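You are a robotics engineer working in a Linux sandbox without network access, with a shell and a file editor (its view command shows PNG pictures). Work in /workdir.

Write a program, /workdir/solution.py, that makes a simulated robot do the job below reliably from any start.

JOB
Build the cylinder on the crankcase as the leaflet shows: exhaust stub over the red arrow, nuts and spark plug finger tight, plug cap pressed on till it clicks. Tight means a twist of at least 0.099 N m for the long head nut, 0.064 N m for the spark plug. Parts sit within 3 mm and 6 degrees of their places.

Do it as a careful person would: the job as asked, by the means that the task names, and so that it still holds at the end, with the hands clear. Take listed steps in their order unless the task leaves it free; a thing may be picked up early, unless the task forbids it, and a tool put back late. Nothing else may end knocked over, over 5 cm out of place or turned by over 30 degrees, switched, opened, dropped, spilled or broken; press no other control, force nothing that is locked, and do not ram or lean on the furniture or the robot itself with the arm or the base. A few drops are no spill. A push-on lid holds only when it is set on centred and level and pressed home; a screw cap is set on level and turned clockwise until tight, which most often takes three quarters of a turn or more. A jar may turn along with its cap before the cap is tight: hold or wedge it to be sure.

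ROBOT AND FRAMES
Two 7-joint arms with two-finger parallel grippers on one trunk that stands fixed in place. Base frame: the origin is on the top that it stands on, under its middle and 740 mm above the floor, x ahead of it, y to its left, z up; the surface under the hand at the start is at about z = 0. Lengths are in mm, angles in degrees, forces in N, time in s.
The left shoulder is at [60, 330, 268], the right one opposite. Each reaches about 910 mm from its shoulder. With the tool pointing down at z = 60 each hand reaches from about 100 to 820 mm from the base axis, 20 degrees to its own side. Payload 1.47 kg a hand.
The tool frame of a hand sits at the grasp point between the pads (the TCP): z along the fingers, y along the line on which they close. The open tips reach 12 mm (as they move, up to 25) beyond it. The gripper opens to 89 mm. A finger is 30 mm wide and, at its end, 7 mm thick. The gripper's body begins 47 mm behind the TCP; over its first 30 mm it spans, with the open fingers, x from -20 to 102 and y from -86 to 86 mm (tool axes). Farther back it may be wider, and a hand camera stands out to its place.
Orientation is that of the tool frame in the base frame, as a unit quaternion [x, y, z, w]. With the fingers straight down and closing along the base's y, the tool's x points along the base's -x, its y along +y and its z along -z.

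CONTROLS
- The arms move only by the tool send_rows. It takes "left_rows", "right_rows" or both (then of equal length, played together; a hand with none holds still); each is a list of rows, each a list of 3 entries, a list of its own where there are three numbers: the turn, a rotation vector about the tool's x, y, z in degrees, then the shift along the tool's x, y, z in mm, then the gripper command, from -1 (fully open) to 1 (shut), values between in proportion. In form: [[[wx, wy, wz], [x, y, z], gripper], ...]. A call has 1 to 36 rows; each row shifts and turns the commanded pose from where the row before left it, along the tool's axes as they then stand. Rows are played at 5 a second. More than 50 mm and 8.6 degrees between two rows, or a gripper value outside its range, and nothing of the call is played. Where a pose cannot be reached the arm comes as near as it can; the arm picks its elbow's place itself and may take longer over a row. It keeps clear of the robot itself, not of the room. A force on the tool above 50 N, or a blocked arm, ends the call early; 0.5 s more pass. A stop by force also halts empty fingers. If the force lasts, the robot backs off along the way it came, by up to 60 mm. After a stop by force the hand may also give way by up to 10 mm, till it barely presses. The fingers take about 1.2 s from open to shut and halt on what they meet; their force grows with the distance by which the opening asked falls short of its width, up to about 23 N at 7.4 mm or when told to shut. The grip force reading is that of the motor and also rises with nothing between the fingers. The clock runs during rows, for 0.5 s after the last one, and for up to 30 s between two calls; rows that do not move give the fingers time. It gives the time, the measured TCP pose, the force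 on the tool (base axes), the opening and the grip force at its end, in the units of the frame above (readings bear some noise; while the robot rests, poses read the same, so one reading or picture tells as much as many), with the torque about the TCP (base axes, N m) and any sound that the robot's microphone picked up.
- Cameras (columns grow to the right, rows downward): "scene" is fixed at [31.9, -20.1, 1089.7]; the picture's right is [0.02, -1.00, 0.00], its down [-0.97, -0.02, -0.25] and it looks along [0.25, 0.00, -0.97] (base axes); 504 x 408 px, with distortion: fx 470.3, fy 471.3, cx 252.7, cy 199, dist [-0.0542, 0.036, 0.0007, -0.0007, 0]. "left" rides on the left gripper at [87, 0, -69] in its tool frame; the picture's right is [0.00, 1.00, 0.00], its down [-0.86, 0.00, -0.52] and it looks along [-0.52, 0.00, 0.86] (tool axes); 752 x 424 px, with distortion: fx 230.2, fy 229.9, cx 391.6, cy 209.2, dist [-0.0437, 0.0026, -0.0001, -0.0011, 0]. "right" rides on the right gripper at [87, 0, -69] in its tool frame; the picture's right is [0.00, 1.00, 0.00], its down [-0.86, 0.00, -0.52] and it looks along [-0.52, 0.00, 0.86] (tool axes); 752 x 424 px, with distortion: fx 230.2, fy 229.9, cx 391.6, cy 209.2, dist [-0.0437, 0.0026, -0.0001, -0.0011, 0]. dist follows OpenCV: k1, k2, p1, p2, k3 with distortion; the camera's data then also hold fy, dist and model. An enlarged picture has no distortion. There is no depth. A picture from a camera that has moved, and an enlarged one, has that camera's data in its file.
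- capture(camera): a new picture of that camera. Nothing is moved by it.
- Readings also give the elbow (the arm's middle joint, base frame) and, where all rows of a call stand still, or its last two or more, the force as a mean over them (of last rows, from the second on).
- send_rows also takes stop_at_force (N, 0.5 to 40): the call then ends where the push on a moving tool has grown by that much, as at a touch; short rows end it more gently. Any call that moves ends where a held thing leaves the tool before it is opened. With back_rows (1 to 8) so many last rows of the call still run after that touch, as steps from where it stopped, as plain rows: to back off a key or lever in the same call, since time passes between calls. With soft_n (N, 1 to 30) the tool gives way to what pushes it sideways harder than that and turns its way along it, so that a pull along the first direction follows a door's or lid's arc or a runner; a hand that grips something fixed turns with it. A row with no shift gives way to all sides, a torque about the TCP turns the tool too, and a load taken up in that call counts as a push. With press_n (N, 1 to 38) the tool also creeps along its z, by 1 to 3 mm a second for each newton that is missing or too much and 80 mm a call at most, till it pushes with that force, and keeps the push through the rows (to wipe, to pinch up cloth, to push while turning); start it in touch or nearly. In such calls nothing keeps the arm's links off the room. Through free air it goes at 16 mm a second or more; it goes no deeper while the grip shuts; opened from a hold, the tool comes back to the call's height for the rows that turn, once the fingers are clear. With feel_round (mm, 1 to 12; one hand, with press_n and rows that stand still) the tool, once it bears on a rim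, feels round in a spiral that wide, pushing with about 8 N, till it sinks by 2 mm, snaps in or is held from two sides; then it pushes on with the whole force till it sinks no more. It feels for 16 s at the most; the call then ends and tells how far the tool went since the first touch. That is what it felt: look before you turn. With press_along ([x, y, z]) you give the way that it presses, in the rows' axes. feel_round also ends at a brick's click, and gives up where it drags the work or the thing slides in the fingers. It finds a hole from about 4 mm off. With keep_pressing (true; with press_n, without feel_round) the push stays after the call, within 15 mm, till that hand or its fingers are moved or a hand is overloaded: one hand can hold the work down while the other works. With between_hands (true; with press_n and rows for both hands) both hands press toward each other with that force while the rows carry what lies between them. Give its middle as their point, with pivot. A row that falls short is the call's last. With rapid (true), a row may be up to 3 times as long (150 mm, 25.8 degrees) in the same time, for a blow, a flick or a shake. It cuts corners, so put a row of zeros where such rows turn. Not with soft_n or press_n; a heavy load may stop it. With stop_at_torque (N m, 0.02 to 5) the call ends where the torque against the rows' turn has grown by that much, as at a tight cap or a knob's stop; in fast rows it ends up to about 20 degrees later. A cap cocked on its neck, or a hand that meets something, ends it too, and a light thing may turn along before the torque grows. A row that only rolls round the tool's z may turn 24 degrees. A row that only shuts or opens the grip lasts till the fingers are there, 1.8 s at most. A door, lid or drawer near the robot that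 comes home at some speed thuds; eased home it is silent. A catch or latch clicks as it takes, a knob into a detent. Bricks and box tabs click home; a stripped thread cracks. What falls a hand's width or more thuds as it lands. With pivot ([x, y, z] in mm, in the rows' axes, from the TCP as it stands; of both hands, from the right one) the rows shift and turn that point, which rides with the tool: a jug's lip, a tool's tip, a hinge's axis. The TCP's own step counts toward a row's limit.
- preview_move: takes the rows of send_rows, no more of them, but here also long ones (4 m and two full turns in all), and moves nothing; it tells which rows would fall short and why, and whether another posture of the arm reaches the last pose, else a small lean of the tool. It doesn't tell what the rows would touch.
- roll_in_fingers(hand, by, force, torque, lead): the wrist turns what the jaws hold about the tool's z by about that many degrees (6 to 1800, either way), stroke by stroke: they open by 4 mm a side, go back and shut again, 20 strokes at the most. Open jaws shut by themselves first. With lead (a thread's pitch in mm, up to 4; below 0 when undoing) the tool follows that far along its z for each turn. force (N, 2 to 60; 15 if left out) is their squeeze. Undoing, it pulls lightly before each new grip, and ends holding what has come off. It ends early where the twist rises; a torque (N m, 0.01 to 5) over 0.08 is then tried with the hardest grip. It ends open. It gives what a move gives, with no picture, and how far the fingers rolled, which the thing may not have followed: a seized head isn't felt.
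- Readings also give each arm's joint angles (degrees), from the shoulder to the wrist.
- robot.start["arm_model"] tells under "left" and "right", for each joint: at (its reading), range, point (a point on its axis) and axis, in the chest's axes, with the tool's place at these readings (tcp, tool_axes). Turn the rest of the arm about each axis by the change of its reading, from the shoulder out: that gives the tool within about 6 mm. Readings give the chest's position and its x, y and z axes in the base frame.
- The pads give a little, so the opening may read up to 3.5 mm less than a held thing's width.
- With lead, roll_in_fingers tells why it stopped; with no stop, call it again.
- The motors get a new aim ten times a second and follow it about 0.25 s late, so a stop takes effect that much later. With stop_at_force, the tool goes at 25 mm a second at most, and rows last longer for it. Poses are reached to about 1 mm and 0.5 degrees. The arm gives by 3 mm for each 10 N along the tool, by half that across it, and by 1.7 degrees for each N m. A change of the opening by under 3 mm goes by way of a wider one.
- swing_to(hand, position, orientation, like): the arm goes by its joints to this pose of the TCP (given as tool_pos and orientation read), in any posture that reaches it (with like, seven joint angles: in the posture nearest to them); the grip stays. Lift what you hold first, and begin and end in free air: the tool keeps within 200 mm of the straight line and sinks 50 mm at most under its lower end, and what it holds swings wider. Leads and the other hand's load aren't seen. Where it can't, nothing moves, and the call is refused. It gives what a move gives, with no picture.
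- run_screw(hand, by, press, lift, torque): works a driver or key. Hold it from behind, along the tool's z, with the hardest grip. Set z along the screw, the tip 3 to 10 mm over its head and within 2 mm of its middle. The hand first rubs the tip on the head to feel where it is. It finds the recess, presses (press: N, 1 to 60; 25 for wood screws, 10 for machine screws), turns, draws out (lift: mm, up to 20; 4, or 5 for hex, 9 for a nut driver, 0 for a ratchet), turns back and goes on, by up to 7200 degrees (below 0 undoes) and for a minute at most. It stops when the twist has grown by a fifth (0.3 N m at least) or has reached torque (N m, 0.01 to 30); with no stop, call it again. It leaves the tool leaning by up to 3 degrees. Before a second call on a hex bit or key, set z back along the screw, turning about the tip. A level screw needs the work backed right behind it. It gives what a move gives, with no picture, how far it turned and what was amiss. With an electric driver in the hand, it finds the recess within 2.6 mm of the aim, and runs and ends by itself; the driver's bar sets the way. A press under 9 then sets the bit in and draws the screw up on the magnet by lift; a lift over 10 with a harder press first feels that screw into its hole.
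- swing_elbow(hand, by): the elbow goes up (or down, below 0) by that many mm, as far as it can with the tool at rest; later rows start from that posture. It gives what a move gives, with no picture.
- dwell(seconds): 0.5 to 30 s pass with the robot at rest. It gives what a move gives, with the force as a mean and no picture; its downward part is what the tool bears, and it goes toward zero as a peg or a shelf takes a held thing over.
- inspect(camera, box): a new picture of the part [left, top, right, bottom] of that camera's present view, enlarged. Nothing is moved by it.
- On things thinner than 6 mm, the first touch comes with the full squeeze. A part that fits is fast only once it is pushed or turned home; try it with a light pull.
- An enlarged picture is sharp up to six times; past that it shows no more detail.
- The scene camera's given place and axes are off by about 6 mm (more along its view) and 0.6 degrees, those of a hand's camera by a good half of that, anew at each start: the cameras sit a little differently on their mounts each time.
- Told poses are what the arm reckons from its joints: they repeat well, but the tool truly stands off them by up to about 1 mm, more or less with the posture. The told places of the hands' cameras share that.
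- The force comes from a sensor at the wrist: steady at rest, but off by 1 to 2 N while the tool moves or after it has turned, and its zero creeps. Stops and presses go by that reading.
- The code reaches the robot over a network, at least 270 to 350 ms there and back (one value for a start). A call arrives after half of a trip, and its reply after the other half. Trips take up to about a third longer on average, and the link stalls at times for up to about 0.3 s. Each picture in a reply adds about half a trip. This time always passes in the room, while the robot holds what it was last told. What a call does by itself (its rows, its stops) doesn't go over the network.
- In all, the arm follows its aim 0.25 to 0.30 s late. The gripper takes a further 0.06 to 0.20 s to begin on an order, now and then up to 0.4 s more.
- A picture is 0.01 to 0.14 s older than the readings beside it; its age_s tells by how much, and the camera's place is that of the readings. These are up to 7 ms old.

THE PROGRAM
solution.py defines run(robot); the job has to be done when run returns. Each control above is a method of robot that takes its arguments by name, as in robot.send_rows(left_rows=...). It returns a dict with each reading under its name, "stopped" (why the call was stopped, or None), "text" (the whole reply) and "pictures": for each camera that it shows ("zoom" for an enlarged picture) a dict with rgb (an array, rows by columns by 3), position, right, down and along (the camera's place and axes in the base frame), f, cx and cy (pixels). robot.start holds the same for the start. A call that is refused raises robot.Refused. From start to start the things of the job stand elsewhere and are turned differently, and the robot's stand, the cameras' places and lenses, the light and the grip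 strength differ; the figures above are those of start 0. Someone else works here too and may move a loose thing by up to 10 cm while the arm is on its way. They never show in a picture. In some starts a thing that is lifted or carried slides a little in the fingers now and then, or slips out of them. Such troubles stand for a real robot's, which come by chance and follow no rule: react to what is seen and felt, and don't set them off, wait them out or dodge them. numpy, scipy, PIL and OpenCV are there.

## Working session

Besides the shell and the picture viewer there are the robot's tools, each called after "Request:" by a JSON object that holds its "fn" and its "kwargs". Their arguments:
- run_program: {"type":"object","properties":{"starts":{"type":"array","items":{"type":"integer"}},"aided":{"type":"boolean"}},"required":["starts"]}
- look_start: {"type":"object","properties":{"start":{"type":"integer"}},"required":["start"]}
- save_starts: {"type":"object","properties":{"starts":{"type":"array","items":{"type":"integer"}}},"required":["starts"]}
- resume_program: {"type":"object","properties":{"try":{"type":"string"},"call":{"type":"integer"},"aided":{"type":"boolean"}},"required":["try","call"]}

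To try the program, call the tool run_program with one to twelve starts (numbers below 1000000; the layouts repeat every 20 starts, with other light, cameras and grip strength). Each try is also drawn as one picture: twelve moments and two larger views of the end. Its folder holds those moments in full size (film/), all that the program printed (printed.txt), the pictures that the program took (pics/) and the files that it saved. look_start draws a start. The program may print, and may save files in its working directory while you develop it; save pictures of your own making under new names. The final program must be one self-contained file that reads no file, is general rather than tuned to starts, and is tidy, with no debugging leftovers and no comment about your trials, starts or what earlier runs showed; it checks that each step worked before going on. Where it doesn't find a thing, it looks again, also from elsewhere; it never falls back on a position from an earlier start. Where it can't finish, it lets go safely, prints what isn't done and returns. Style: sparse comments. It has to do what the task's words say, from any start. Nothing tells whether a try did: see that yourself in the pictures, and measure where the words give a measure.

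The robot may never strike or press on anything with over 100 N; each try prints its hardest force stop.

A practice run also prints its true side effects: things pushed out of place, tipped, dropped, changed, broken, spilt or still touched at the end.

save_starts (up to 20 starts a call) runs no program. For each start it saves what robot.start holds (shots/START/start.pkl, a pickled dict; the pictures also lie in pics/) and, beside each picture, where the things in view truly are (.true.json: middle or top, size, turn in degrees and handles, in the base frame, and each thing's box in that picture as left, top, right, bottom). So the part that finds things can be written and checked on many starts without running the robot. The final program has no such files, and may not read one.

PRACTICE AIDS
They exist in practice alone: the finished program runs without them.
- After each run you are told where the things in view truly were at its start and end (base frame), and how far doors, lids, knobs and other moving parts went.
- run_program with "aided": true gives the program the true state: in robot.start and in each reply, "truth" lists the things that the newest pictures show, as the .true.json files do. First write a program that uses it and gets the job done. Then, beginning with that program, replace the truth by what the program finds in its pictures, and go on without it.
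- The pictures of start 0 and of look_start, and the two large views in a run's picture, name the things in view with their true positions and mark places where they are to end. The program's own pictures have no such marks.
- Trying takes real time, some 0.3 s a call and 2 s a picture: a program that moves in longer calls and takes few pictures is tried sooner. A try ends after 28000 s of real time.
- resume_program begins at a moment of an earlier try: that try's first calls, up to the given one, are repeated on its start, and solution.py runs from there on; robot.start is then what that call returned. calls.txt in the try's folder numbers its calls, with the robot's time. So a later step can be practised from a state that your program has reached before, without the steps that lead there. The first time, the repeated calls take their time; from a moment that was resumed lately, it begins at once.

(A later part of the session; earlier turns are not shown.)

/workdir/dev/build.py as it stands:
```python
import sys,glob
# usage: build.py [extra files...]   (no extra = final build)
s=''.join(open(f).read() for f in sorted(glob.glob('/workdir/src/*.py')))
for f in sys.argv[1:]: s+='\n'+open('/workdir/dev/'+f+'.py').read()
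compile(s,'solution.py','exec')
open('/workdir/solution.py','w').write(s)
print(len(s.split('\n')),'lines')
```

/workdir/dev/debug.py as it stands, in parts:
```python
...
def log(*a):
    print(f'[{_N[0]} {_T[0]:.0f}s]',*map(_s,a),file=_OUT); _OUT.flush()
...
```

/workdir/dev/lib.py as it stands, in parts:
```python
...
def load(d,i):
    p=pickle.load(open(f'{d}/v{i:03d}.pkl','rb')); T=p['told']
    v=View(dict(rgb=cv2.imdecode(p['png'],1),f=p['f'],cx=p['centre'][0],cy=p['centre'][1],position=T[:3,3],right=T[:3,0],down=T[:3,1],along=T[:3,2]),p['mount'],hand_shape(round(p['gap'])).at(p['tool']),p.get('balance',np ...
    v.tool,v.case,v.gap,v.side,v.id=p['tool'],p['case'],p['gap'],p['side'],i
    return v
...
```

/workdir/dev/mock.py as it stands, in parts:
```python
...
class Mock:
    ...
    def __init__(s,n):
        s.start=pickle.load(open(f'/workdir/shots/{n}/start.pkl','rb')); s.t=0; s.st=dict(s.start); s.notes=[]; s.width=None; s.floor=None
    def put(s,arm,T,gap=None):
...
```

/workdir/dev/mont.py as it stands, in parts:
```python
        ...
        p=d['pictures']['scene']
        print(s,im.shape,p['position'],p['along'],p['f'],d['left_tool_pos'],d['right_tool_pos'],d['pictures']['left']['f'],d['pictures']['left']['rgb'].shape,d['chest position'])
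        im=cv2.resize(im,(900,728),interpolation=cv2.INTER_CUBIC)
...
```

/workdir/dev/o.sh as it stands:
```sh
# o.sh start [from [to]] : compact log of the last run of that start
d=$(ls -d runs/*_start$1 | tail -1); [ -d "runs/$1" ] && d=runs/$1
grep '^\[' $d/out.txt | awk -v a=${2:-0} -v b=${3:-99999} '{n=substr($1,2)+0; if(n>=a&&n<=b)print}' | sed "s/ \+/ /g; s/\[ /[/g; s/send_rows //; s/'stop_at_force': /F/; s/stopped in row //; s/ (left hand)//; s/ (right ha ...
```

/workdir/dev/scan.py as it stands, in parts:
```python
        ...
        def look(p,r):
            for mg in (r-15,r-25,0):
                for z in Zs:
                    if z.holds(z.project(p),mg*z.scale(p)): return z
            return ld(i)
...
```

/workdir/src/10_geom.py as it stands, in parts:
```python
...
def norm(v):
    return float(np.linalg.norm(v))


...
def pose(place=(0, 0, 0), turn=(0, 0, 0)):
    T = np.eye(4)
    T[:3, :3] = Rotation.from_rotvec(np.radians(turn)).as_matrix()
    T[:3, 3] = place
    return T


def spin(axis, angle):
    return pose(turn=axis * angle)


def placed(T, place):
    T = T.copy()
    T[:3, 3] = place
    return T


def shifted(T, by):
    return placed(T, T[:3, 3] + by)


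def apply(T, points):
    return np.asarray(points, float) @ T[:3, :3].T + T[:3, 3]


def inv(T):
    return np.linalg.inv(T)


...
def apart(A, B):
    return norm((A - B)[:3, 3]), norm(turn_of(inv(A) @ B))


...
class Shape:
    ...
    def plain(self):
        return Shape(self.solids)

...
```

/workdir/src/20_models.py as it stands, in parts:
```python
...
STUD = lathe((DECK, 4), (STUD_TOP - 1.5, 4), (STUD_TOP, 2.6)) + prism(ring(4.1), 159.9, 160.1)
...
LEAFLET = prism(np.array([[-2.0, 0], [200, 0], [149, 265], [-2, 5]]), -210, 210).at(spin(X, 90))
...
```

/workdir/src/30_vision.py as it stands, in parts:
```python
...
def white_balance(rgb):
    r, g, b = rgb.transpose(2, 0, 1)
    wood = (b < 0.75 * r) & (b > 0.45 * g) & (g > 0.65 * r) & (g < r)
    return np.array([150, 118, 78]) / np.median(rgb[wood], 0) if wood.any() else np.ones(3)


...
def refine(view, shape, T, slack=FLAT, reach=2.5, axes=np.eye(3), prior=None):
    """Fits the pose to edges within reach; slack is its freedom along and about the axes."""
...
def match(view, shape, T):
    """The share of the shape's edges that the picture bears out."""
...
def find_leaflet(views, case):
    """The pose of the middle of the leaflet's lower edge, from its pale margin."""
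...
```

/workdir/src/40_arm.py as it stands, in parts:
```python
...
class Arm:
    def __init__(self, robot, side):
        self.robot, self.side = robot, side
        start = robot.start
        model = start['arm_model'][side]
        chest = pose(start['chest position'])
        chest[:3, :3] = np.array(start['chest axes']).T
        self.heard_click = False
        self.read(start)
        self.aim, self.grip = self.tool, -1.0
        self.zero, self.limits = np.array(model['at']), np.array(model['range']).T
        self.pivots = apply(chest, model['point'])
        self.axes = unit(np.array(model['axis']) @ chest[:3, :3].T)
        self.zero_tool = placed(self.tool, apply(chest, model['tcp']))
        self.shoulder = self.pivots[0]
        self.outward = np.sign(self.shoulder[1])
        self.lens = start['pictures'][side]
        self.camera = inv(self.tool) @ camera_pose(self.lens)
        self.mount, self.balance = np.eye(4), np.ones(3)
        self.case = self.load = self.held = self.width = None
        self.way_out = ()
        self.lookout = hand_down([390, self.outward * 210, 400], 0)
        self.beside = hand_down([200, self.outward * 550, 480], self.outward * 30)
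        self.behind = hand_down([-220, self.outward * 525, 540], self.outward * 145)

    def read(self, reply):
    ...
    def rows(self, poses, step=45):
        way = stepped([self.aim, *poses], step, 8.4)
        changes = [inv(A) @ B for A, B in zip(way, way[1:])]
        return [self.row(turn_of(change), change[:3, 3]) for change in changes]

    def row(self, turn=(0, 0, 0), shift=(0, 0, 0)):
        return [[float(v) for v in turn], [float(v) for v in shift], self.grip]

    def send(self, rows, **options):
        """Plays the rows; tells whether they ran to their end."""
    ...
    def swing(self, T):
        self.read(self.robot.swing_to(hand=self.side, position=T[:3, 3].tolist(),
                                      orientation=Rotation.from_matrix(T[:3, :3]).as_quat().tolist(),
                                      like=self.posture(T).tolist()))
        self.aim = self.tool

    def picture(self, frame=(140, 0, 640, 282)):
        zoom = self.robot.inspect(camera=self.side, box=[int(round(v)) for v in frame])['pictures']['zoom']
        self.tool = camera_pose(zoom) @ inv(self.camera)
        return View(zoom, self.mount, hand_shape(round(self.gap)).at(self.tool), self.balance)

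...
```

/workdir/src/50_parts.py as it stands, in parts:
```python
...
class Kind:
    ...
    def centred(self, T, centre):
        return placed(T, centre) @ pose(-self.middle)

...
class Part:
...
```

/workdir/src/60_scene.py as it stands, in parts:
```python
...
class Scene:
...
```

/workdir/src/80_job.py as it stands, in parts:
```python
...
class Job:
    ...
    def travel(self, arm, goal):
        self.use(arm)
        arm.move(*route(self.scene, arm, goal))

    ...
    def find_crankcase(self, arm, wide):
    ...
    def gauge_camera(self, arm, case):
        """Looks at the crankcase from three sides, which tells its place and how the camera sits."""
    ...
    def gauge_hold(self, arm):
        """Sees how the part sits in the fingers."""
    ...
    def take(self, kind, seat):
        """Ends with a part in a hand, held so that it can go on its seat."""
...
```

```bash
cd /workdir && sh dev/o.sh 13 40 | grep -v ' plan .* fit' | W=150 awk '/hold|touch/{c++; if(c>3) next} !/hold|touch/{c=0} {print}' | cut -c1-170
```

```text
[40 81s] rec nut v23 [432. -196. 24.] 0.79 [432.7 -196. 10. ] y10 t0.0 T[0.3 2. 0. ] y131 t0
[41 81s] rec nut v24 [364. -282. 24.] 0.77 [365.3 -283.1 10. ] y28 t0.0 T[-0.3 2.1 0. ] y20 t0
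[42 81s] rec washer v25 [256. -254. 11.1] 1.0 [260. -257.6 17. ] T[-0. 2.6 0.2] y0 t0
[42 81s] rec washer v25 [254. -200. 11.1] 1.0 [259.9 -202.7 17. ] T[0.1 2.7 0.2] y0 t0
[42 81s] rec washer v25 [254. -144. 11.1] 1.0 [259.7 -147.8 17. ] T[0.3 2.8 0.2] y0 t0
[43 81s] rec washer v26 [258. -88. 11.1] 1.0 [259.7 -93. 17. ] T[0.3 3. 0.2] y0 t0
[44 81s] rec dowel v27 [416. -364. 19.8] 0.76 [413.3 -368.9 0. ] T[-0.3 1.9 -0. ] y146 t0
[45 81s] rec dowel v28 [490. -270. 19.8] 0.88 [490.9 -270.8 0. ] T[0.1 1.8 -0. ] y51 t0
[45 81s] scan v21 missing []
[45 81s] == dowel real 130
[45 81s] plan right stand 49.64 [495.1 -270.8 30.3] y0 t150.0 az180 open 24.0 -> [454.2 -289.6 40.2] y-0 t150.0 az-180
[47 93s] rec dowel v29 [490.9 -270.8 7. ] 0.8 [491.4 -270.4 0. ] T[-0.4 1.4 -0. ] y51 t0
[47 93s] plan right stand 49.3 [495.5 -270.4 30.3] y0 t150.0 az180 open 24.0 -> [454.2 -289.6 40.2] y-0 t150.0 az-180
[50 104s] grasped 10.7 [0.2 0. -0.1] [20.8 36.8 -20.2 85.5 12.6 90.1 -2.2]
[52 111s] > {F3} [17: touch] [451.8 -288.6 40.0] [-0.2 0.2 0.8] 10.7
[54 115s] put down [450. -289.6 9.9] [23.3 27.3 -22.4 100.6 10.4 84.4 -3.3]
[56 120s] rec dowel v30 [450. -289.6 17. ] 0.67 [447.9 -289.7 10. ] T[-0.9 1.7 -0. ] y52 t0
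[60 133s] grasped 10.7 [-0.3 0. 0.3] [27.4 -5. -21.7 142.9 -2.6 41.7 -22.1]
[62 138s] hold v31 [85. 88.] [0.5 -1.1 0. ] [-0. -0. 0.] 10.7 T[-0.6 0.2 -0.2] y142 t0
[63 140s] > {F6} [7: touch] [273.3 67.6 208.4] [-0.1 -0.5 0.1] 10.7
[64 140s] hold v32 [80. 83.] [-0.2 -0. -0. ] [0. 0. 0.] 10.7 T[-0.4 0.2 0.9] y142 t1
[66 145s] lowered [-29.6 29.4 159.5] y90 t0.2 [57. -1.2 5.1 124.5 -0.1 56.6 -58.2]
[69 148s] check v33 True 0.62 [0.3 0.3 -0. ] T[-0.1 1.3 0. ] y149 t0
[69 148s] == dowel real 239
[71 155s] rec dowel v34 [413.3 -368.9 7. ] 0.64 [413.3 -368.1 0. ] T[-0.3 1.1 -0. ] y146 t0
[74 166s] grasped 10.7 [0.8 0. -1. ] [25.3 -13.1 -32.4 149.9 -10. 41.7 -88.6]
[76 170s] hold v35 [81. 90.] [1.7 -1.1 -0. ] [-0. -0. 0.] 10.7 T[-0. 0.3 -0.5] y176 t0
[77 172s] > {F6} [7: touch] [332.1 7.9 207.4] [-0.2 -0.2 0.7] 10.7
[78 172s] hold v36 [85. 82.] [-0.2 -0. 0. ] [0. -0. 0.] 10.7 T[-0.3 -0. 0.6] y176 t1
[88 190s] lowered [27.9 -28.2 103.4] y30 t0.1 [50.1 0.6 1.4 132.9 0.1 46.3 -68.7]
[91 193s] check v39 False 0.39 [0.9 -0.1 -0. ] T[-0.3 1.1 0. ] y-179 t0
[93 200s] check v40 True 0.71 [0.1 -0.2 -0. ] T[-0.3 1.1 0. ] y-179 t0
[93 200s] == base gasket real 322
[95 206s] rec base gasket v41 [282.6 344.3 17.5] 1.0 [283.6 343.4 17. ] T[-0.6 1.6 0.5] y0 t0
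[98 215s] grasped 80.0 [0.8 0. 0.4] [65.9 62.1 14.6 43.5 -13.4 75.5 76.2]
[100 219s] hold v42 [78. 78.] [-0.5 -1.3 1.3] [0.3 -0.4 -0.3] 80.0 T[0.2 1.3 1.3] y0 t0
[101 223s] lowered [-0.5 0.2 120.7] y0 t0.3 [41.8 1.5 15.4 132. -1.3 46.3 58. ]
[104 227s] check v43 True 0.8 [0.7 0.1 0.2] y1 t0.5 T[-0.2 1.2 0.5] y1 t0
[104 227s] == barrel real 356
[106 231s] rec barrel v44 [361.7 213.8 43. ] 0.62 [362.9 212.8 10. ] y89 t0.0 T[-0.8 1.2 0. ] y89 t0
[109 240s] grasped 29.9 [-0. 0. 0.9] [46.7 30.2 15.6 93.5 -9.4 57.5 66.6]
[111 244s] hold v45 [83. 83.] [-0.1 -1. 1.4] [-0.4 -0.1 0. ] 29.9 T[0.3 1.5 0.9] y0 t0
[112 251s] lowered [0.9 0.7 72.3] y0 t0.3 [45. -2.3 15.5 134.5 0.3 47.2 149.7]
[115 255s] check v46 True 0.78 [-0.4 -0.4 -0.8] y0 t0.1 T[-0.2 1.2 0. ] y0 t0
[115 255s] == head gasket real 424
[122 275s] rec head gasket v47 [409.2 344.5 17.5] 0.98 [410.2 345.2 17. ] T[-0.2 -0.2 0.5] y0 t0
[125 284s] grasped 62.1 [0.3 0. 0.7] [10. -11.4 -12.8 151.1 -3.9 40.2 0.5]
[127 289s] hold v48 [78. 78.] [0.8 0.3 1.4] [0.4 -0.5 -0.1] 62.1 T[0.1 -0.4 0.7] y-90 t0
[128 292s] lowered [-0.3 -0.1 144.6] y-90 t0.2 [43. -13.4 6.7 142.5 3. 50.5 -42.2]
[131 296s] check v49 True 0.91 [-0.4 -0.1 -0.8] y-0 t0.2 T[0.4 0.8 0.5] y-90 t0
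[131 296s] == head real 476
[138 317s] rec head v50 [204.3 227.4 20.9] 0.9 [207.7 226.7 8.8] y168 t11.1 T[-0.4 1.3 0.4] y-12 t11
[141 326s] grasped 28.1 [0.7 0. -0.2] [55. 27.3 26.2 103. -28.6 53.6 17.8]
[143 329s] hold v51 [42. 43. 88. 28. 29.] [1.1 -1.3 1.3] [1.3 -0.2 -0.2] 28.1 T[-0.9 1.6 0. ] y0 t1
[144 333s] > {F10} [8: touch] [329.7 37.2 214.4] [-1.2 0.0 -2.7] 28.1
[145 333s] hold v52 [90. 90.] [0. -0. 0.1] [-0.2 -0.1 0. ] 28.1 T[-0.2 0.8 0.5] y0 t0
[155 349s] lowered [-1.3 1. 139.5] y-180 t0.1 [31.6 -0.2 22.6 125.6 -0.8 53.7 -35.4]
[158 352s] check v55 True 0.86 [-0.2 -0.1 -0.2] y-0 t0.1 T[-0.2 1.2 0. ] y0 t0
[158 352s] == washer real 610
[160 358s] rec washer v56 [259.7 -93. 17.8] 1.0 [260.6 -91.3 17. ] T[-0.6 1.3 0.2] y0 t0
[163 367s] grasped 15.9 [0.7 0. -0.5] [21.3 -23. 30.5 157.7 16.6 43.4 37.8]
[165 370s] hold v57 [92. 93.] [0.3 -1.1 -0. ] [0. 0. 0.] 15.9 T[-0.9 0.7 0.2] y15 t0
[166 373s] > {F3} [7: touch] [270.3 67.0 196.9] [0.2 -0.2 -0.1] 15.9
[167 373s] hold v58 [57. 62. 62. 56. 57.] [-0.6 0.1 -0. ] [0. -0. 0.] 15.9 T[-0.3 1.1 1. ] y16 t4
[185 401s] RECOVER Trouble(the washer slipped from the fingers)
[189 409s] rec washer v63 [259.7 -147.8 17.8] 1.0 [260.4 -146.3 17. ] T[-0.4 1.3 0.2] y0 t0
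[191 416s] RECOVER Trouble(the fingers missed the washer)
[195 426s] rec washer v64 [259.9 -202.7 17.8] 1.0 [260.5 -201.4 17. ] T[-0.5 1.4 0.2] y0 t0
[198 435s] grasped 15.9 [0.4 0. -1.4] [17.4 -41.1 18.3 170.8 15.4 50. 21.3]
[200 439s] hold v65 [92. 92.] [0.7 -1.1 -0. ] [0. 0. 0.] 15.9 T[-1.4 0.3 -0.5] y30 t1
[201 441s] > {F3} [6: touch] [271.3 66.2 198.6] [-0.6 0.1 0.3] 15.9
[202 441s] hold v66 [47. 89. 89. 90. 89.] [2.1 -0. -2.2] [-0. -2.8 -0. ] 15.9 T[-0.9 1. 0.8] y30 t3
[236 491s] RECOVER Trouble(the washer would not go on)
[238 498s] > {} [right hand out of reach approached as far as the arm can: row 14 (row 14: joint 4 at its end (1 is at the shoulder); short by 7.0 mm and 0.0 degrees) the
[238 498s] RECOVER None
[239 500s] > {} [right hand out of reach approached as far as the arm can: row 9 (row 9: joint 4 at its end (1 is at the shoulder); short by 7.0 mm and 0.0 degrees) the r
[239 500s] end real 1034
```

View /workdir/runs/014_start13/film.png

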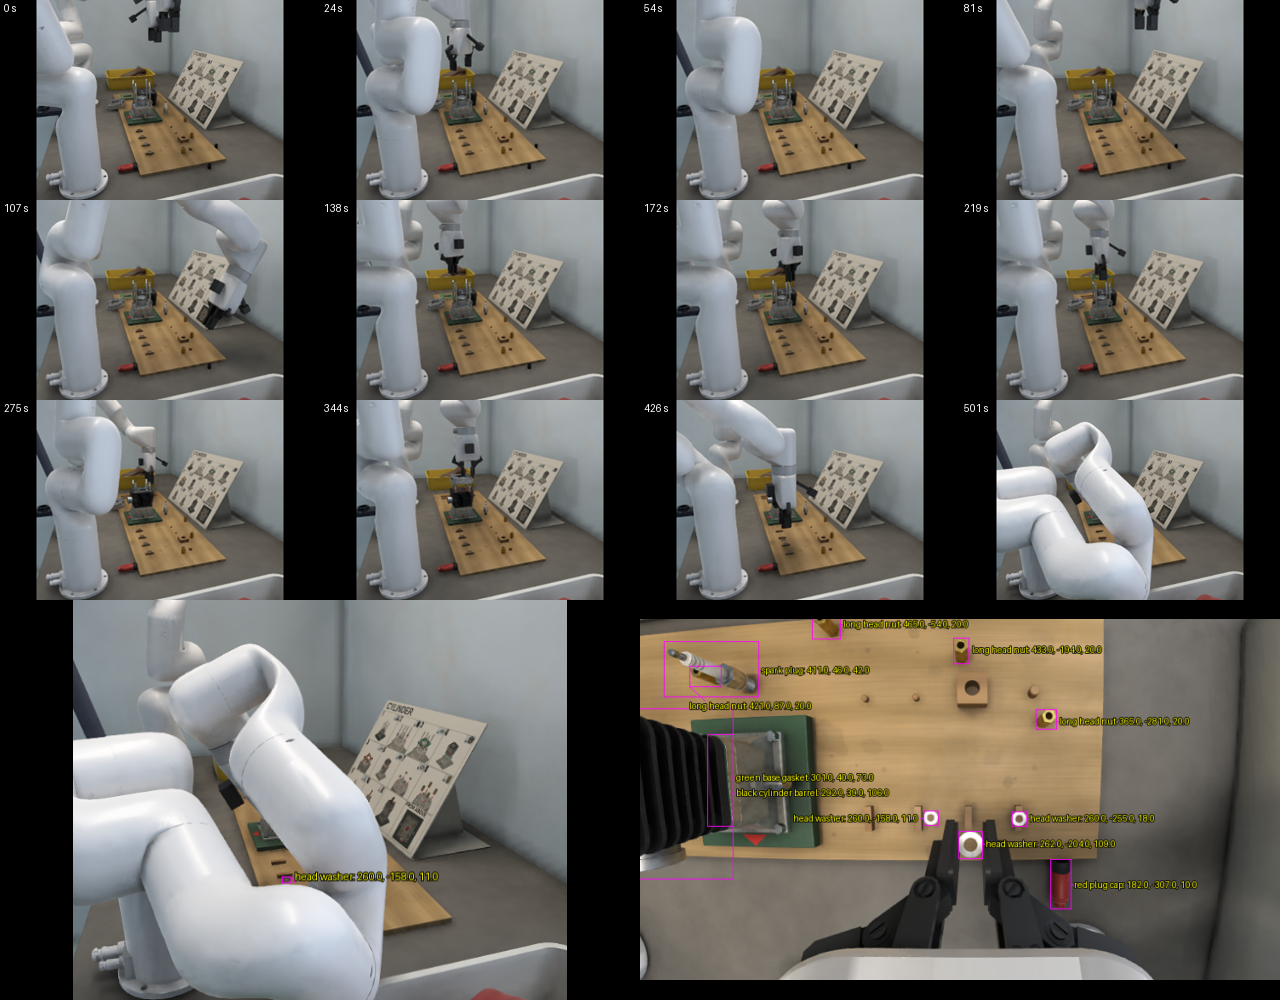

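```bash
cd /workdir && W=420 sh dev/o.sh 13 236; sh dev/o.sh 13 183 215 | cut -c1-130; sh dev/o.sh 4 98 125 | cut -c1-130
```

```text
[236 491s] > {F3} [3: touch] [265.7 61.2 197.4] [-2.3 1.8 0.5] 15.9
[236 491s] RECOVER Trouble(the washer would not go on)
[238 498s] > {} [right hand out of reach approached as far as the arm can: row 14 (row 14: joint 4 at its end (1 is at the shoulder); short by 7.0 mm and 0.0 degrees) the right forearm leant on something up to 18 N stops so far: 1 15: the arm was blocked (forearm on something outside)] [252.8 -201.8 124.8] [-0.3 -0.1 0.2] 15.9
[238 498s] RECOVER None
[239 500s] > {} [right hand out of reach approached as far as the arm can: row 9 (row 9: joint 4 at its end (1 is at the shoulder); short by 7.0 mm and 0.0 degrees) the right forearm leant on something up to 28 N stops so far: 1] [253.9 -203.6 124.4] [-0.6 -0.1 0.1] 15.9
[239 500s] end real 1034
[183 396s] hold v62 [34. 38. 0. 30. 34.] [0. 0. 0.] [0. -0. -0.] 15.9 T[-3.1 0.2 -1.9] y17 t11
[185 401s] > {F3} [5: touch] [272.7 68.4 192.5] [1.9 8.1 -4.9] 8.7
[185 401s] RECOVER Trouble(the washer slipped from the fingers)
[187 404s] plan right fit 0.17 [259.7 -147.8 38. ] y-0 open 28.0 -> [271.1 67.7 185. ] y15
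[189 409s] rec washer v63 [259.7 -147.8 17.8] 1.0 [260.4 -146.3 17. ] T[-0.4 1.3 0.2] y0 t0
[189 409s] plan right fit 0.11 [260.4 -146.3 38. ] y-0 open 28.0 -> [271.1 67.7 185. ] y15
[191 416s] RECOVER Trouble(the fingers missed the washer)
[193 422s] plan right fit 0.27 [259.9 -202.7 38. ] y-0 open 28.0 -> [271.1 67.7 185. ] y30
[195 426s] rec washer v64 [259.9 -202.7 17.8] 1.0 [260.5 -201.4 17. ] T[-0.5 1.4 0.2] y0 t0
[195 426s] plan right fit 0.03 [260.5 -201.4 38. ] y-0 open 28.0 -> [271.1 67.7 185. ] y30
[198 435s] grasped 15.9 [0.4 0. -1.4] [17.4 -41.1 18.3 170.8 15.4 50. 21.3]
[200 439s] hold v65 [92. 92.] [0.7 -1.1 -0. ] [0. 0. 0.] 15.9 T[-1.4 0.3 -0.5] y30 t1
[201 441s] > {F3} [6: touch] [271.3 66.2 198.6] [-0.6 0.1 0.3] 15.9
[202 441s] hold v66 [47. 89. 89. 90. 89.] [2.1 -0. -2.2] [-0. -2.8 -0. ] 15.9 T[-0.9 1. 0.8] y30 t3
[204 445s] > {F3} [4: touch] [270.6 65.5 198.3] [-0.1 -0.1 -0.1] 15.9
[206 449s] > {F3} [4: touch] [273.9 67.1 198.2] [0.4 0.4 1.1] 15.9
[207 449s] hold v67 [37. 87. 87. 50. 85.] [1.8 -0. -2. ] [-0. -4.9 0. ] 15.9 T[-1. 1.4 1.1] y30 t5
[209 453s] > {F3} [4: touch] [269.8 66.7 198.4] [-0.1 0.0 0.6] 15.9
[210 453s] hold v68 [45. 84. 63. 62. 62.] [2.3 0. -2.5] [0. -3.9 -0. ] 15.9 T[-0.6 1. 0.6] y30 t4
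[212 457s] > {F3} [4: touch] [267.1 64.9 198.3] [0.7 -0.1 0.6] 15.9
[214 460s] > {F3} [4: touch] [268.8 65.4 198.0] [-0.2 -0.1 0.9] 15.9
[215 460s] hold v69 [44. 84. 56. 83. 80.] [2.6 -0. -2.7] [0. -2.3 -0. ] 15.9 T[-0.7 1.3 0.8] y30 t2
[98 212s] lowered [1.5 -0.1 120.2] y-90 t0.3 [46.9 -16.4 -1.5 151.3 -1. 44.5 -43.7]
[101 216s] check v38 False 0.53 [1.8 2.1 4.3] y1 t5.9 T[1.6 -0.4 7.5] y-90 t0
[103 219s] check v39 False 0.34 [0.8 -0.6 0.7] y-0 t2.2 T[1.6 -0.4 7.5] y-90 t0
[105 225s] check v40 False 0.86 [0.9 1.8 6.5] y-0 t1.0 T[1.6 -0.4 7.5] y-90 t0
[107 230s] check v41 False 0.27 [-2.8 -0.3 6.2] y1 t6.3 T[1.6 -0.4 7.5] y-90 t0
[107 230s] RECOVER Trouble(the base gasket is not on its seat)
[109 235s] scan v42 missing [(base gasket 1)]
[115 250s] scan v43 missing [(base gasket 1)]
[121 265s] scan v44 missing [(base gasket 1)]
[123 271s] scan v45 missing [(base gasket 1)]
[125 277s] scan v46 missing [(base gasket 1)]
```

```bash
cd /workdir
python3 - <<'E'
import pickle
ids={n:pickle.load(open(f'shots/{n}/start.pkl','rb'))['pictures']['left']['f'] for n in range(20)}
print(ids)
open('dev/xbase.py','w').write('_IDS='+repr({round(v,2):k for k,v in ids.items()})+'''
_KN={'barrel':barrel,'copper':head_gasket,'green base':base_gasket,'cylinder head':head,'washer':washer,'dowel':dowel,'nut':nut,'cap':cap,'spark':plug}
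def quick(robot,side=0):
    job=Job(robot); arm,other=job.arms[side],job.arms[1-side]
    job.n=_IDS.get(round(robot.start['pictures']['left']['f'],2))
    right=job.arms[1]; left=job.arms[0]
    right.swing(right.beside)
    if side==0: right.swing(right.behind)
    else: left.swing(left.beside); left.swing(left.behind)
    arm.swing(arm.lookout); job.active=arm
    arm.send([arm.row()]); wide=arm.picture(); arm.balance=wide.balance=white_balance(wide.rgb)
    job.gauge_camera(arm,job.find_crankcase(arm,wide)); job.scene=Scene(arm.case)
    job.scene.leaflet=LEAFLET.at(find_leaflet([wide],arm.case)).plain()
    for t in robot.start['truth']:
        k=next((k for n,k in _KN.items() if n in t['name']),None)
        if k:
            T=k.centred(spin(Z,t['yaw']+90),t['centre'])
            job.scene.parts.append(Part(k,T@pose(8*X*(k is barrel))))
    job.arms=[arm]
    return job,arm
''')
open('dev/e4.py','w').write('''
def _run(robot):
    job,arm=quick(robot)
    kind,mode={4:(washer,0),2:(dowel,0),12:(nut,0),10:(washer,1),6:(dowel,1)}[job.n]
    arm,goal=job.take(kind,kind.seats[0])
    at=lambda h,d=(0,0): shifted(placed(goal,[*goal[:2,3],h]),[*d,0])@inv(arm.held)
    rel=lambda: (arm.tool@arm.held)[:3,3]-[*goal[:2,3],176]
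    job.travel(arm,at(196))
    log('elbow',arm.joints,arm.reply['left_elbow']); r=arm.read(robot.swing_elbow(hand='left',by=100)); log('elbow',arm.joints,arm.reply['left_elbow'],apart(arm.aim,arm.tool),list(r))
    arm.send([arm.row()]*3); log(apart(arm.aim,arm.tool),list(arm.reply))
    job.gauge_hold(arm)
    still=[arm.row()]*3
    def up(d):
        arm.send(arm.rows([shifted(arm.aim,Z*(2-rel()[2]))],8)); arm.send(arm.rows([at(181,d),at(178,d)],3)+still); return arm.force
    if mode==0:
        up((0,0)); v=arm.look(apply(goal,0*Z)*[1,1,0]+Z*165,22); v.cover+=kind.shape.at(arm.tool@arm.held).plain()
        T=refine(v,STUD,pose([*goal[:2,3],0]),(9,9,.001,.001,.001,.001)); log('stud',T[:3,3]-goal[:3,3],match(v,STUD,T))
        for d in [(x,0) for x in(0,.5,1,1.5,2,-.5,-1,-1.5,-2)]+[(0,x) for x in(.5,1,1.5,2,-.5,-1,-1.5,-2)]:
            f=up(d); a=rel(); arm.send(arm.rows([at(174.4,d)],.9)+still); log('cross',d,a,'->',rel(),'F',arm.force-f)
        up((0,0)); job.gauge_hold(arm)
        for d in (1.2,0),(0,-1.2),(-1.2,0):
            f=up(d); a=rel(); arm.send(arm.rows([at(171,d)],.5)+still,stop_at_force=12); log('push',d,a,'->',rel(),'F',arm.force-f); job.gauge_hold(arm)
    else:
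        for d,n in ((1.2,0),2),((0,-1.5),1.2),((-1.5,0),2):
            f=up(d); a=rel(); arm.send(arm.rows([at(172,d)],.5)+still,soft_n=n,stop_at_force=6); arm.aim=arm.tool; log('soft',n,d,a,'->',rel(),'F',arm.force-f,arm.tool); job.gauge_hold(arm)
        for d,n in ((1.2,0),3),((0,2),3),((-2.5,1),3),((0,-2),2),((2,1),8):
            f=up(d); a=rel(); arm.send([arm.row()]*4,press_n=n,feel_round=3); log('round',n,d,a,'->',rel(),'F',arm.force-f); job.gauge_hold(arm)
    up((0,0))
''')
E
python3 dev/build.py debug xbase e4
```

```text
{0: 230.2, 1: 230.2, 2: 230.2, 3: 230.2, 4: 230.2, 5: 230.2, 6: 230.2, 7: 230.2, 8: 230.2, 9: 230.2, 10: 230.2, 11: 230.2, 12: 230.2, 13: 230.2, 14: 230.2, 15: 230.2, 16: 230.2, 17: 230.2, 18: 230.2, 19: 230.2}
1693 lines
```

Request:
{"fn": "run_program", "kwargs": {"starts": [4,2,12,10,6], "aided": true}}

```text
start 4: the program ran to its end; ended at 29 s after 11 calls; force stops 0; side effects: none; picture: runs/015_start4/film.png
truly, at the start (base frame, mm): green base gasket middle [283.0, 395.0, 18.0], turned -90.0 degrees; black cylinder barrel middle [409.0, 276.0, 43.0], turned 47.0 degrees; copper head gasket middle [410.0, 395.0, 18.0], turned -90.0 degrees; cylinder head middle [248.0, 275.0, 22.0], turned -100.0 degrees; hollow dowel middle [351.0, -136.0, 17.0], turned -59.0 degrees; hollow dowel middle [172.0, -22.0, 7.0], turned -8.0 degrees; head washer middle [260.0, -40.0, 18.0], turned -90.0 degrees; head washer middle [260.0, -95.0, 18.0], turned -90.0 degrees; head washer middle [260.0, -150.0, 18.0], turned -90.0 degrees; head washer middle [260.0, -205.0, 18.0], turned -90.0 degrees; long head nut middle [437.0, 132.0, 20.0], turned -112.0 degrees; long head nut middle [382.0, -33.0, 20.0],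 turned 76.0 degrees; long head nut middle [381.0, -192.0, 20.0], turned 28.0 degrees; long head nut middle [432.0, -17.0, 20.0], turned 104.0 degrees; spark plug middle [419.0, -98.0, 42.0], turned -147.0 degrees; red plug cap middle [424.0, -273.0, 38.0], turned -168.0 degrees
truly, at the end (base frame, mm): green base gasket middle [283.0, 395.0, 18.0], turned -90.0 degrees; black cylinder barrel middle [409.0, 276.0, 43.0], turned 47.0 degrees; copper head gasket middle [410.0, 395.0, 18.0], turned -90.0 degrees; cylinder head middle [248.0, 275.0, 22.0], turned -100.0 degrees; hollow dowel middle [351.0, -136.0, 17.0], turned -59.0 degrees; hollow dowel middle [172.0, -22.0, 7.0], turned -8.0 degrees; head washer middle [260.0, -40.0, 18.0], turned -90.0 degrees; head washer middle [260.0, -95.0, 18.0], turned -90.0 degrees; head washer middle [260.0, -150.0, 18.0], turned -90.0 degrees; head washer middle [260.0, -205.0, 18.0], turned -90.0 degrees; long head nut middle [437.0, 132.0, 20.0], turned -112.0 degrees; long head nut middle [382.0, -33.0, 20.0], turned 76.0 degrees; long head nut middle [381.0, -192.0, 20.0], turned 28.0 degrees; long head nut middle [432.0, -17.0, 20.0], turned 104.0 degrees; spark plug middle [419.0, -98.0, 42.0], turned -147.0 degrees; red plug cap middle [424.0, -273.0, 38.0], turned -168.0 degrees
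DEV ABORT KeyError(19)

start 2: the program ran to its end; ended at 30 s after 11 calls; force stops 0; side effects: none; picture: runs/015_start2/film.png
truly, at the start (base frame, mm): green base gasket middle [283.0, 295.0, 18.0], turned -90.0 degrees; black cylinder barrel middle [409.0, 160.0, 43.0], turned -90.0 degrees; copper head gasket middle [410.0, 295.0, 18.0], turned -90.0 degrees; cylinder head middle [237.0, 174.0, 22.0], turned 131.0 degrees; hollow dowel middle [224.0, -338.0, 17.0], turned -136.0 degrees; hollow dowel middle [273.0, -103.0, 17.0], turned -151.0 degrees; head washer middle [260.0, -140.0, 18.0], turned -90.0 degrees; head washer middle [260.0, -195.0, 18.0], turned -90.0 degrees; head washer middle [260.0, -250.0, 18.0], turned -90.0 degrees; head washer middle [260.0, -305.0, 18.0], turned -90.0 degrees; long head nut middle [356.0, -187.0, 20.0], turned 125.0 degrees; long head nut middle [473.0, -233.0, 20.0], turned 65.0 degrees; long head nut middle [177.0, -336.0, 10.0], turned 8.0 degrees; long head nut middle [163.0, -154.0, 10.0], turned -73.0 degrees; spark plug middle [413.0, -88.0, 42.0], turned 57.0 degrees; red plug cap middle [241.0, -382.0, 38.0], turned -178.0 degrees
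truly, at the end (base frame, mm): green base gasket middle [283.0, 295.0, 18.0], turned -90.0 degrees; black cylinder barrel middle [409.0, 160.0, 43.0], turned -90.0 degrees; copper head gasket middle [410.0, 295.0, 18.0], turned -90.0 degrees; cylinder head middle [237.0, 174.0, 22.0], turned 131.0 degrees; hollow dowel middle [224.0, -338.0, 17.0], turned -136.0 degrees; hollow dowel middle [273.0, -103.0, 17.0], turned -151.0 degrees; head washer middle [260.0, -140.0, 18.0], turned -90.0 degrees; head washer middle [260.0, -195.0, 18.0], turned -90.0 degrees; head washer middle [260.0, -250.0, 18.0], turned -90.0 degrees; head washer middle [260.0, -305.0, 18.0], turned -90.0 degrees; long head nut middle [356.0, -187.0, 20.0], turned 125.0 degrees; long head nut middle [473.0, -233.0, 20.0], turned 65.0 degrees; long head nut middle [177.0, -336.0, 10.0], turned 8.0 degrees; long head nut middle [163.0, -154.0, 10.0], turned -73.0 degrees; spark plug middle [413.0, -88.0, 42.0], turned 57.0 degrees; red plug cap middle [241.0, -382.0, 38.0], turned -178.0 degrees
DEV ABORT KeyError(19)

start 12: the program ran to its end; ended at 30 s after 11 calls; force stops 0; side effects: none; picture: runs/015_start12/film.png
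truly, at the start (base frame, mm): green base gasket middle [233.0, 295.0, 18.0], turned -90.0 degrees; black cylinder barrel middle [359.0, 160.0, 43.0], turned -90.0 degrees; copper head gasket middle [360.0, 295.0, 18.0], turned -90.0 degrees; cylinder head middle [122.0, 131.0, 18.0], turned -66.0 degrees; hollow dowel middle [418.0, -28.0, 17.0], turned 158.0 degrees; hollow dowel middle [386.0, -93.0, 17.0], turned 17.0 degrees; head washer middle [210.0, -140.0, 18.0], turned -90.0 degrees; head washer middle [210.0, -195.0, 18.0], turned -90.0 degrees; head washer middle [210.0, -250.0, 18.0], turned -90.0 degrees; head washer middle [210.0, -305.0, 18.0], turned -90.0 degrees; long head nut middle [178.0, -113.0, 20.0], turned 7.0 degrees; long head nut middle [129.0, -121.0, 10.0], turned 105.0 degrees; long head nut middle [371.0, -180.0, 20.0], turned -144.0 degrees; long head nut middle [177.0, -150.0, 20.0], turned 95.0 degrees; spark plug middle [442.0, -294.0, 32.0], turned 149.0 degrees; red plug cap middle [239.0, -357.0, 38.0], turned -171.0 degrees
truly, at the end (base frame, mm): green base gasket middle [233.0, 295.0, 18.0], turned -90.0 degrees; black cylinder barrel middle [359.0, 160.0, 43.0], turned -90.0 degrees; copper head gasket middle [360.0, 295.0, 18.0], turned -90.0 degrees; cylinder head middle [122.0, 131.0, 18.0], turned -66.0 degrees; hollow dowel middle [418.0, -28.0, 17.0], turned 158.0 degrees; hollow dowel middle [386.0, -93.0, 17.0], turned 17.0 degrees; head washer middle [210.0, -140.0, 18.0], turned -90.0 degrees; head washer middle [210.0, -195.0, 18.0], turned -90.0 degrees; head washer middle [210.0, -250.0, 18.0], turned -90.0 degrees; head washer middle [210.0, -305.0, 18.0], turned -90.0 degrees; long head nut middle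 [178.0, -113.0, 20.0], turned 7.0 degrees; long head nut middle [129.0, -121.0, 10.0], turned 105.0 degrees; long head nut middle [371.0, -180.0, 20.0], turned -144.0 degrees; long head nut middle [177.0, -150.0, 20.0], turned 95.0 degrees; spark plug middle [442.0, -294.0, 32.0], turned 149.0 degrees; red plug cap middle [239.0, -357.0, 38.0], turned -171.0 degrees
DEV ABORT KeyError(19)

start 10: the program ran to its end; ended at 29 s after 11 calls; force stops 0; side effects: none; picture: runs/015_start10/film.png
truly, at the start (base frame, mm): green base gasket middle [283.0, 345.0, 18.0], turned -90.0 degrees; black cylinder barrel middle [403.0, 190.0, 43.0], turned 21.0 degrees; copper head gasket middle [410.0, 345.0, 18.0], turned -90.0 degrees; cylinder head middle [273.0, 180.0, 22.0], turned 91.0 degrees; hollow dowel middle [196.0, -101.0, 7.0], turned -35.0 degrees; hollow dowel middle [470.0, -130.0, 17.0], turned 1.0 degrees; head washer middle [260.0, -90.0, 18.0], turned -90.0 degrees; head washer middle [260.0, -145.0, 18.0], turned -90.0 degrees; head washer middle [260.0, -200.0, 18.0], turned -90.0 degrees; head washer middle [260.0, -255.0, 18.0], turned -90.0 degrees; long head nut middle [338.0, -287.0, 20.0], turned 164.0 degrees; long head nut middle [403.0, -131.0, 20.0], turned 167.0 degrees; long head nut middle [438.0, -227.0, 20.0], turned 92.0 degrees; long head nut middle [187.0, -248.0, 10.0], turned 126.0 degrees; spark plug middle [428.0, 45.0, 42.0], turned -128.0 degrees; red plug cap middle [200.0, -287.0, 28.0], turned 45.0 degrees
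truly, at the end (base frame, mm): green base gasket middle [283.0, 345.0, 18.0], turned -90.0 degrees; black cylinder barrel middle [403.0, 190.0, 43.0], turned 21.0 degrees; copper head gasket middle [410.0, 345.0, 18.0], turned -90.0 degrees; cylinder head middle [273.0, 180.0, 22.0], turned 91.0 degrees; hollow dowel middle [196.0, -101.0, 7.0], turned -35.0 degrees; hollow dowel middle [470.0, -130.0, 17.0], turned 1.0 degrees; head washer middle [260.0, -90.0, 18.0], turned -90.0 degrees; head washer middle [260.0, -145.0, 18.0], turned -90.0 degrees; head washer middle [260.0, -200.0, 18.0], turned -90.0 degrees; head washer middle [260.0, -255.0, 18.0], turned -90.0 degrees; long head nut middle [338.0, -287.0, 20.0], turned 164.0 degrees; long head nut middle [403.0, -131.0, 20.0], turned 167.0 degrees; long head nut middle [438.0, -227.0, 20.0], turned 92.0 degrees; long head nut middle [187.0, -248.0, 10.0], turned 126.0 degrees; spark plug middle [428.0, 45.0, 42.0], turned -128.0 degrees; red plug cap middle [200.0, -287.0, 28.0], turned 45.0 degrees
DEV ABORT KeyError(19)

start 6: the program ran to its end; ended at 30 s after 11 calls; force stops 0; side effects: none; picture: runs/015_start6/film.png
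truly, at the start (base frame, mm): green base gasket middle [283.0, 345.0, 18.0], turned -90.0 degrees; black cylinder barrel middle [433.0, 58.0, 43.0], turned -178.0 degrees; copper head gasket middle [410.0, 345.0, 18.0], turned -90.0 degrees; cylinder head middle [203.0, 192.0, 21.0], turned -61.0 degrees; hollow dowel middle [164.0, -206.0, 7.0], turned -4.0 degrees; hollow dowel middle [179.0, 30.0, 7.0], turned -66.0 degrees; head washer middle [260.0, -90.0, 18.0], turned -90.0 degrees; head washer middle [260.0, -145.0, 18.0], turned -90.0 degrees; head washer middle [260.0, -200.0, 18.0], turned -90.0 degrees; head washer middle [260.0, -255.0, 18.0], turned -90.0 degrees; long head nut middle [223.0, -221.0, 20.0], turned 166.0 degrees; long head nut middle [392.0, -311.0, 20.0], turned 84.0 degrees; long head nut middle [334.0, -264.0, 20.0], turned -177.0 degrees; long head nut middle [435.0, -274.0, 20.0], turned -110.0 degrees; spark plug middle [451.0, -83.0, 42.0], turned -67.0 degrees; red plug cap middle [464.0, -165.0, 38.0], turned -61.0 degrees
truly, at the end (base frame, mm): green base gasket middle [283.0, 345.0, 18.0], turned -90.0 degrees; black cylinder barrel middle [433.0, 58.0, 43.0], turned -178.0 degrees; copper head gasket middle [410.0, 345.0, 18.0], turned -90.0 degrees; cylinder head middle [203.0, 192.0, 21.0], turned -61.0 degrees; hollow dowel middle [164.0, -206.0, 7.0], turned -4.0 degrees; hollow dowel middle [179.0, 30.0, 7.0], turned -66.0 degrees; head washer middle [260.0, -90.0, 18.0], turned -90.0 degrees; head washer middle [260.0, -145.0, 18.0], turned -90.0 degrees; head washer middle [260.0, -200.0, 18.0], turned -90.0 degrees; head washer middle [260.0, -255.0, 18.0], turned -90.0 degrees; long head nut middle [223.0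, -221.0, 20.0], turned 166.0 degrees; long head nut middle [392.0, -311.0, 20.0], turned 84.0 degrees; long head nut middle [334.0, -264.0, 20.0], turned -177.0 degrees; long head nut middle [435.0, -274.0, 20.0], turned -110.0 degrees; spark plug middle [451.0, -83.0, 42.0], turned -67.0 degrees; red plug cap middle [464.0, -165.0, 38.0], turned -61.0 degrees
DEV ABORT KeyError(19)
```

```bash
cd /workdir && python3 - <<'E'
import pickle,re
ids={n:tuple(round(x) for x in pickle.load(open(f'shots/{n}/start.pkl','rb'))['left_tool_pos']) for n in range(20)}
assert len(set(ids.values()))==20
s=open('dev/xbase.py').read().split('\n',1)[1]
s=s.replace("_IDS.get(round(robot.start['pictures']['left']['f'],2))","min(_IDS,key=lambda n:norm(np.subtract(_IDS[n],robot.start['left_tool_pos'])))")
open('dev/xbase.py','w').write('_IDS='+repr(ids)+'\n'+s); print([ids[k] for k in (2,4,6,10,12)])
E
python3 dev/build.py debug xbase e4
```

```text
[(320, 25, 382), (361, 151, 382), (362, 150, 344), (378, 102, 301), (316, 49, 367)]
1693 lines
```

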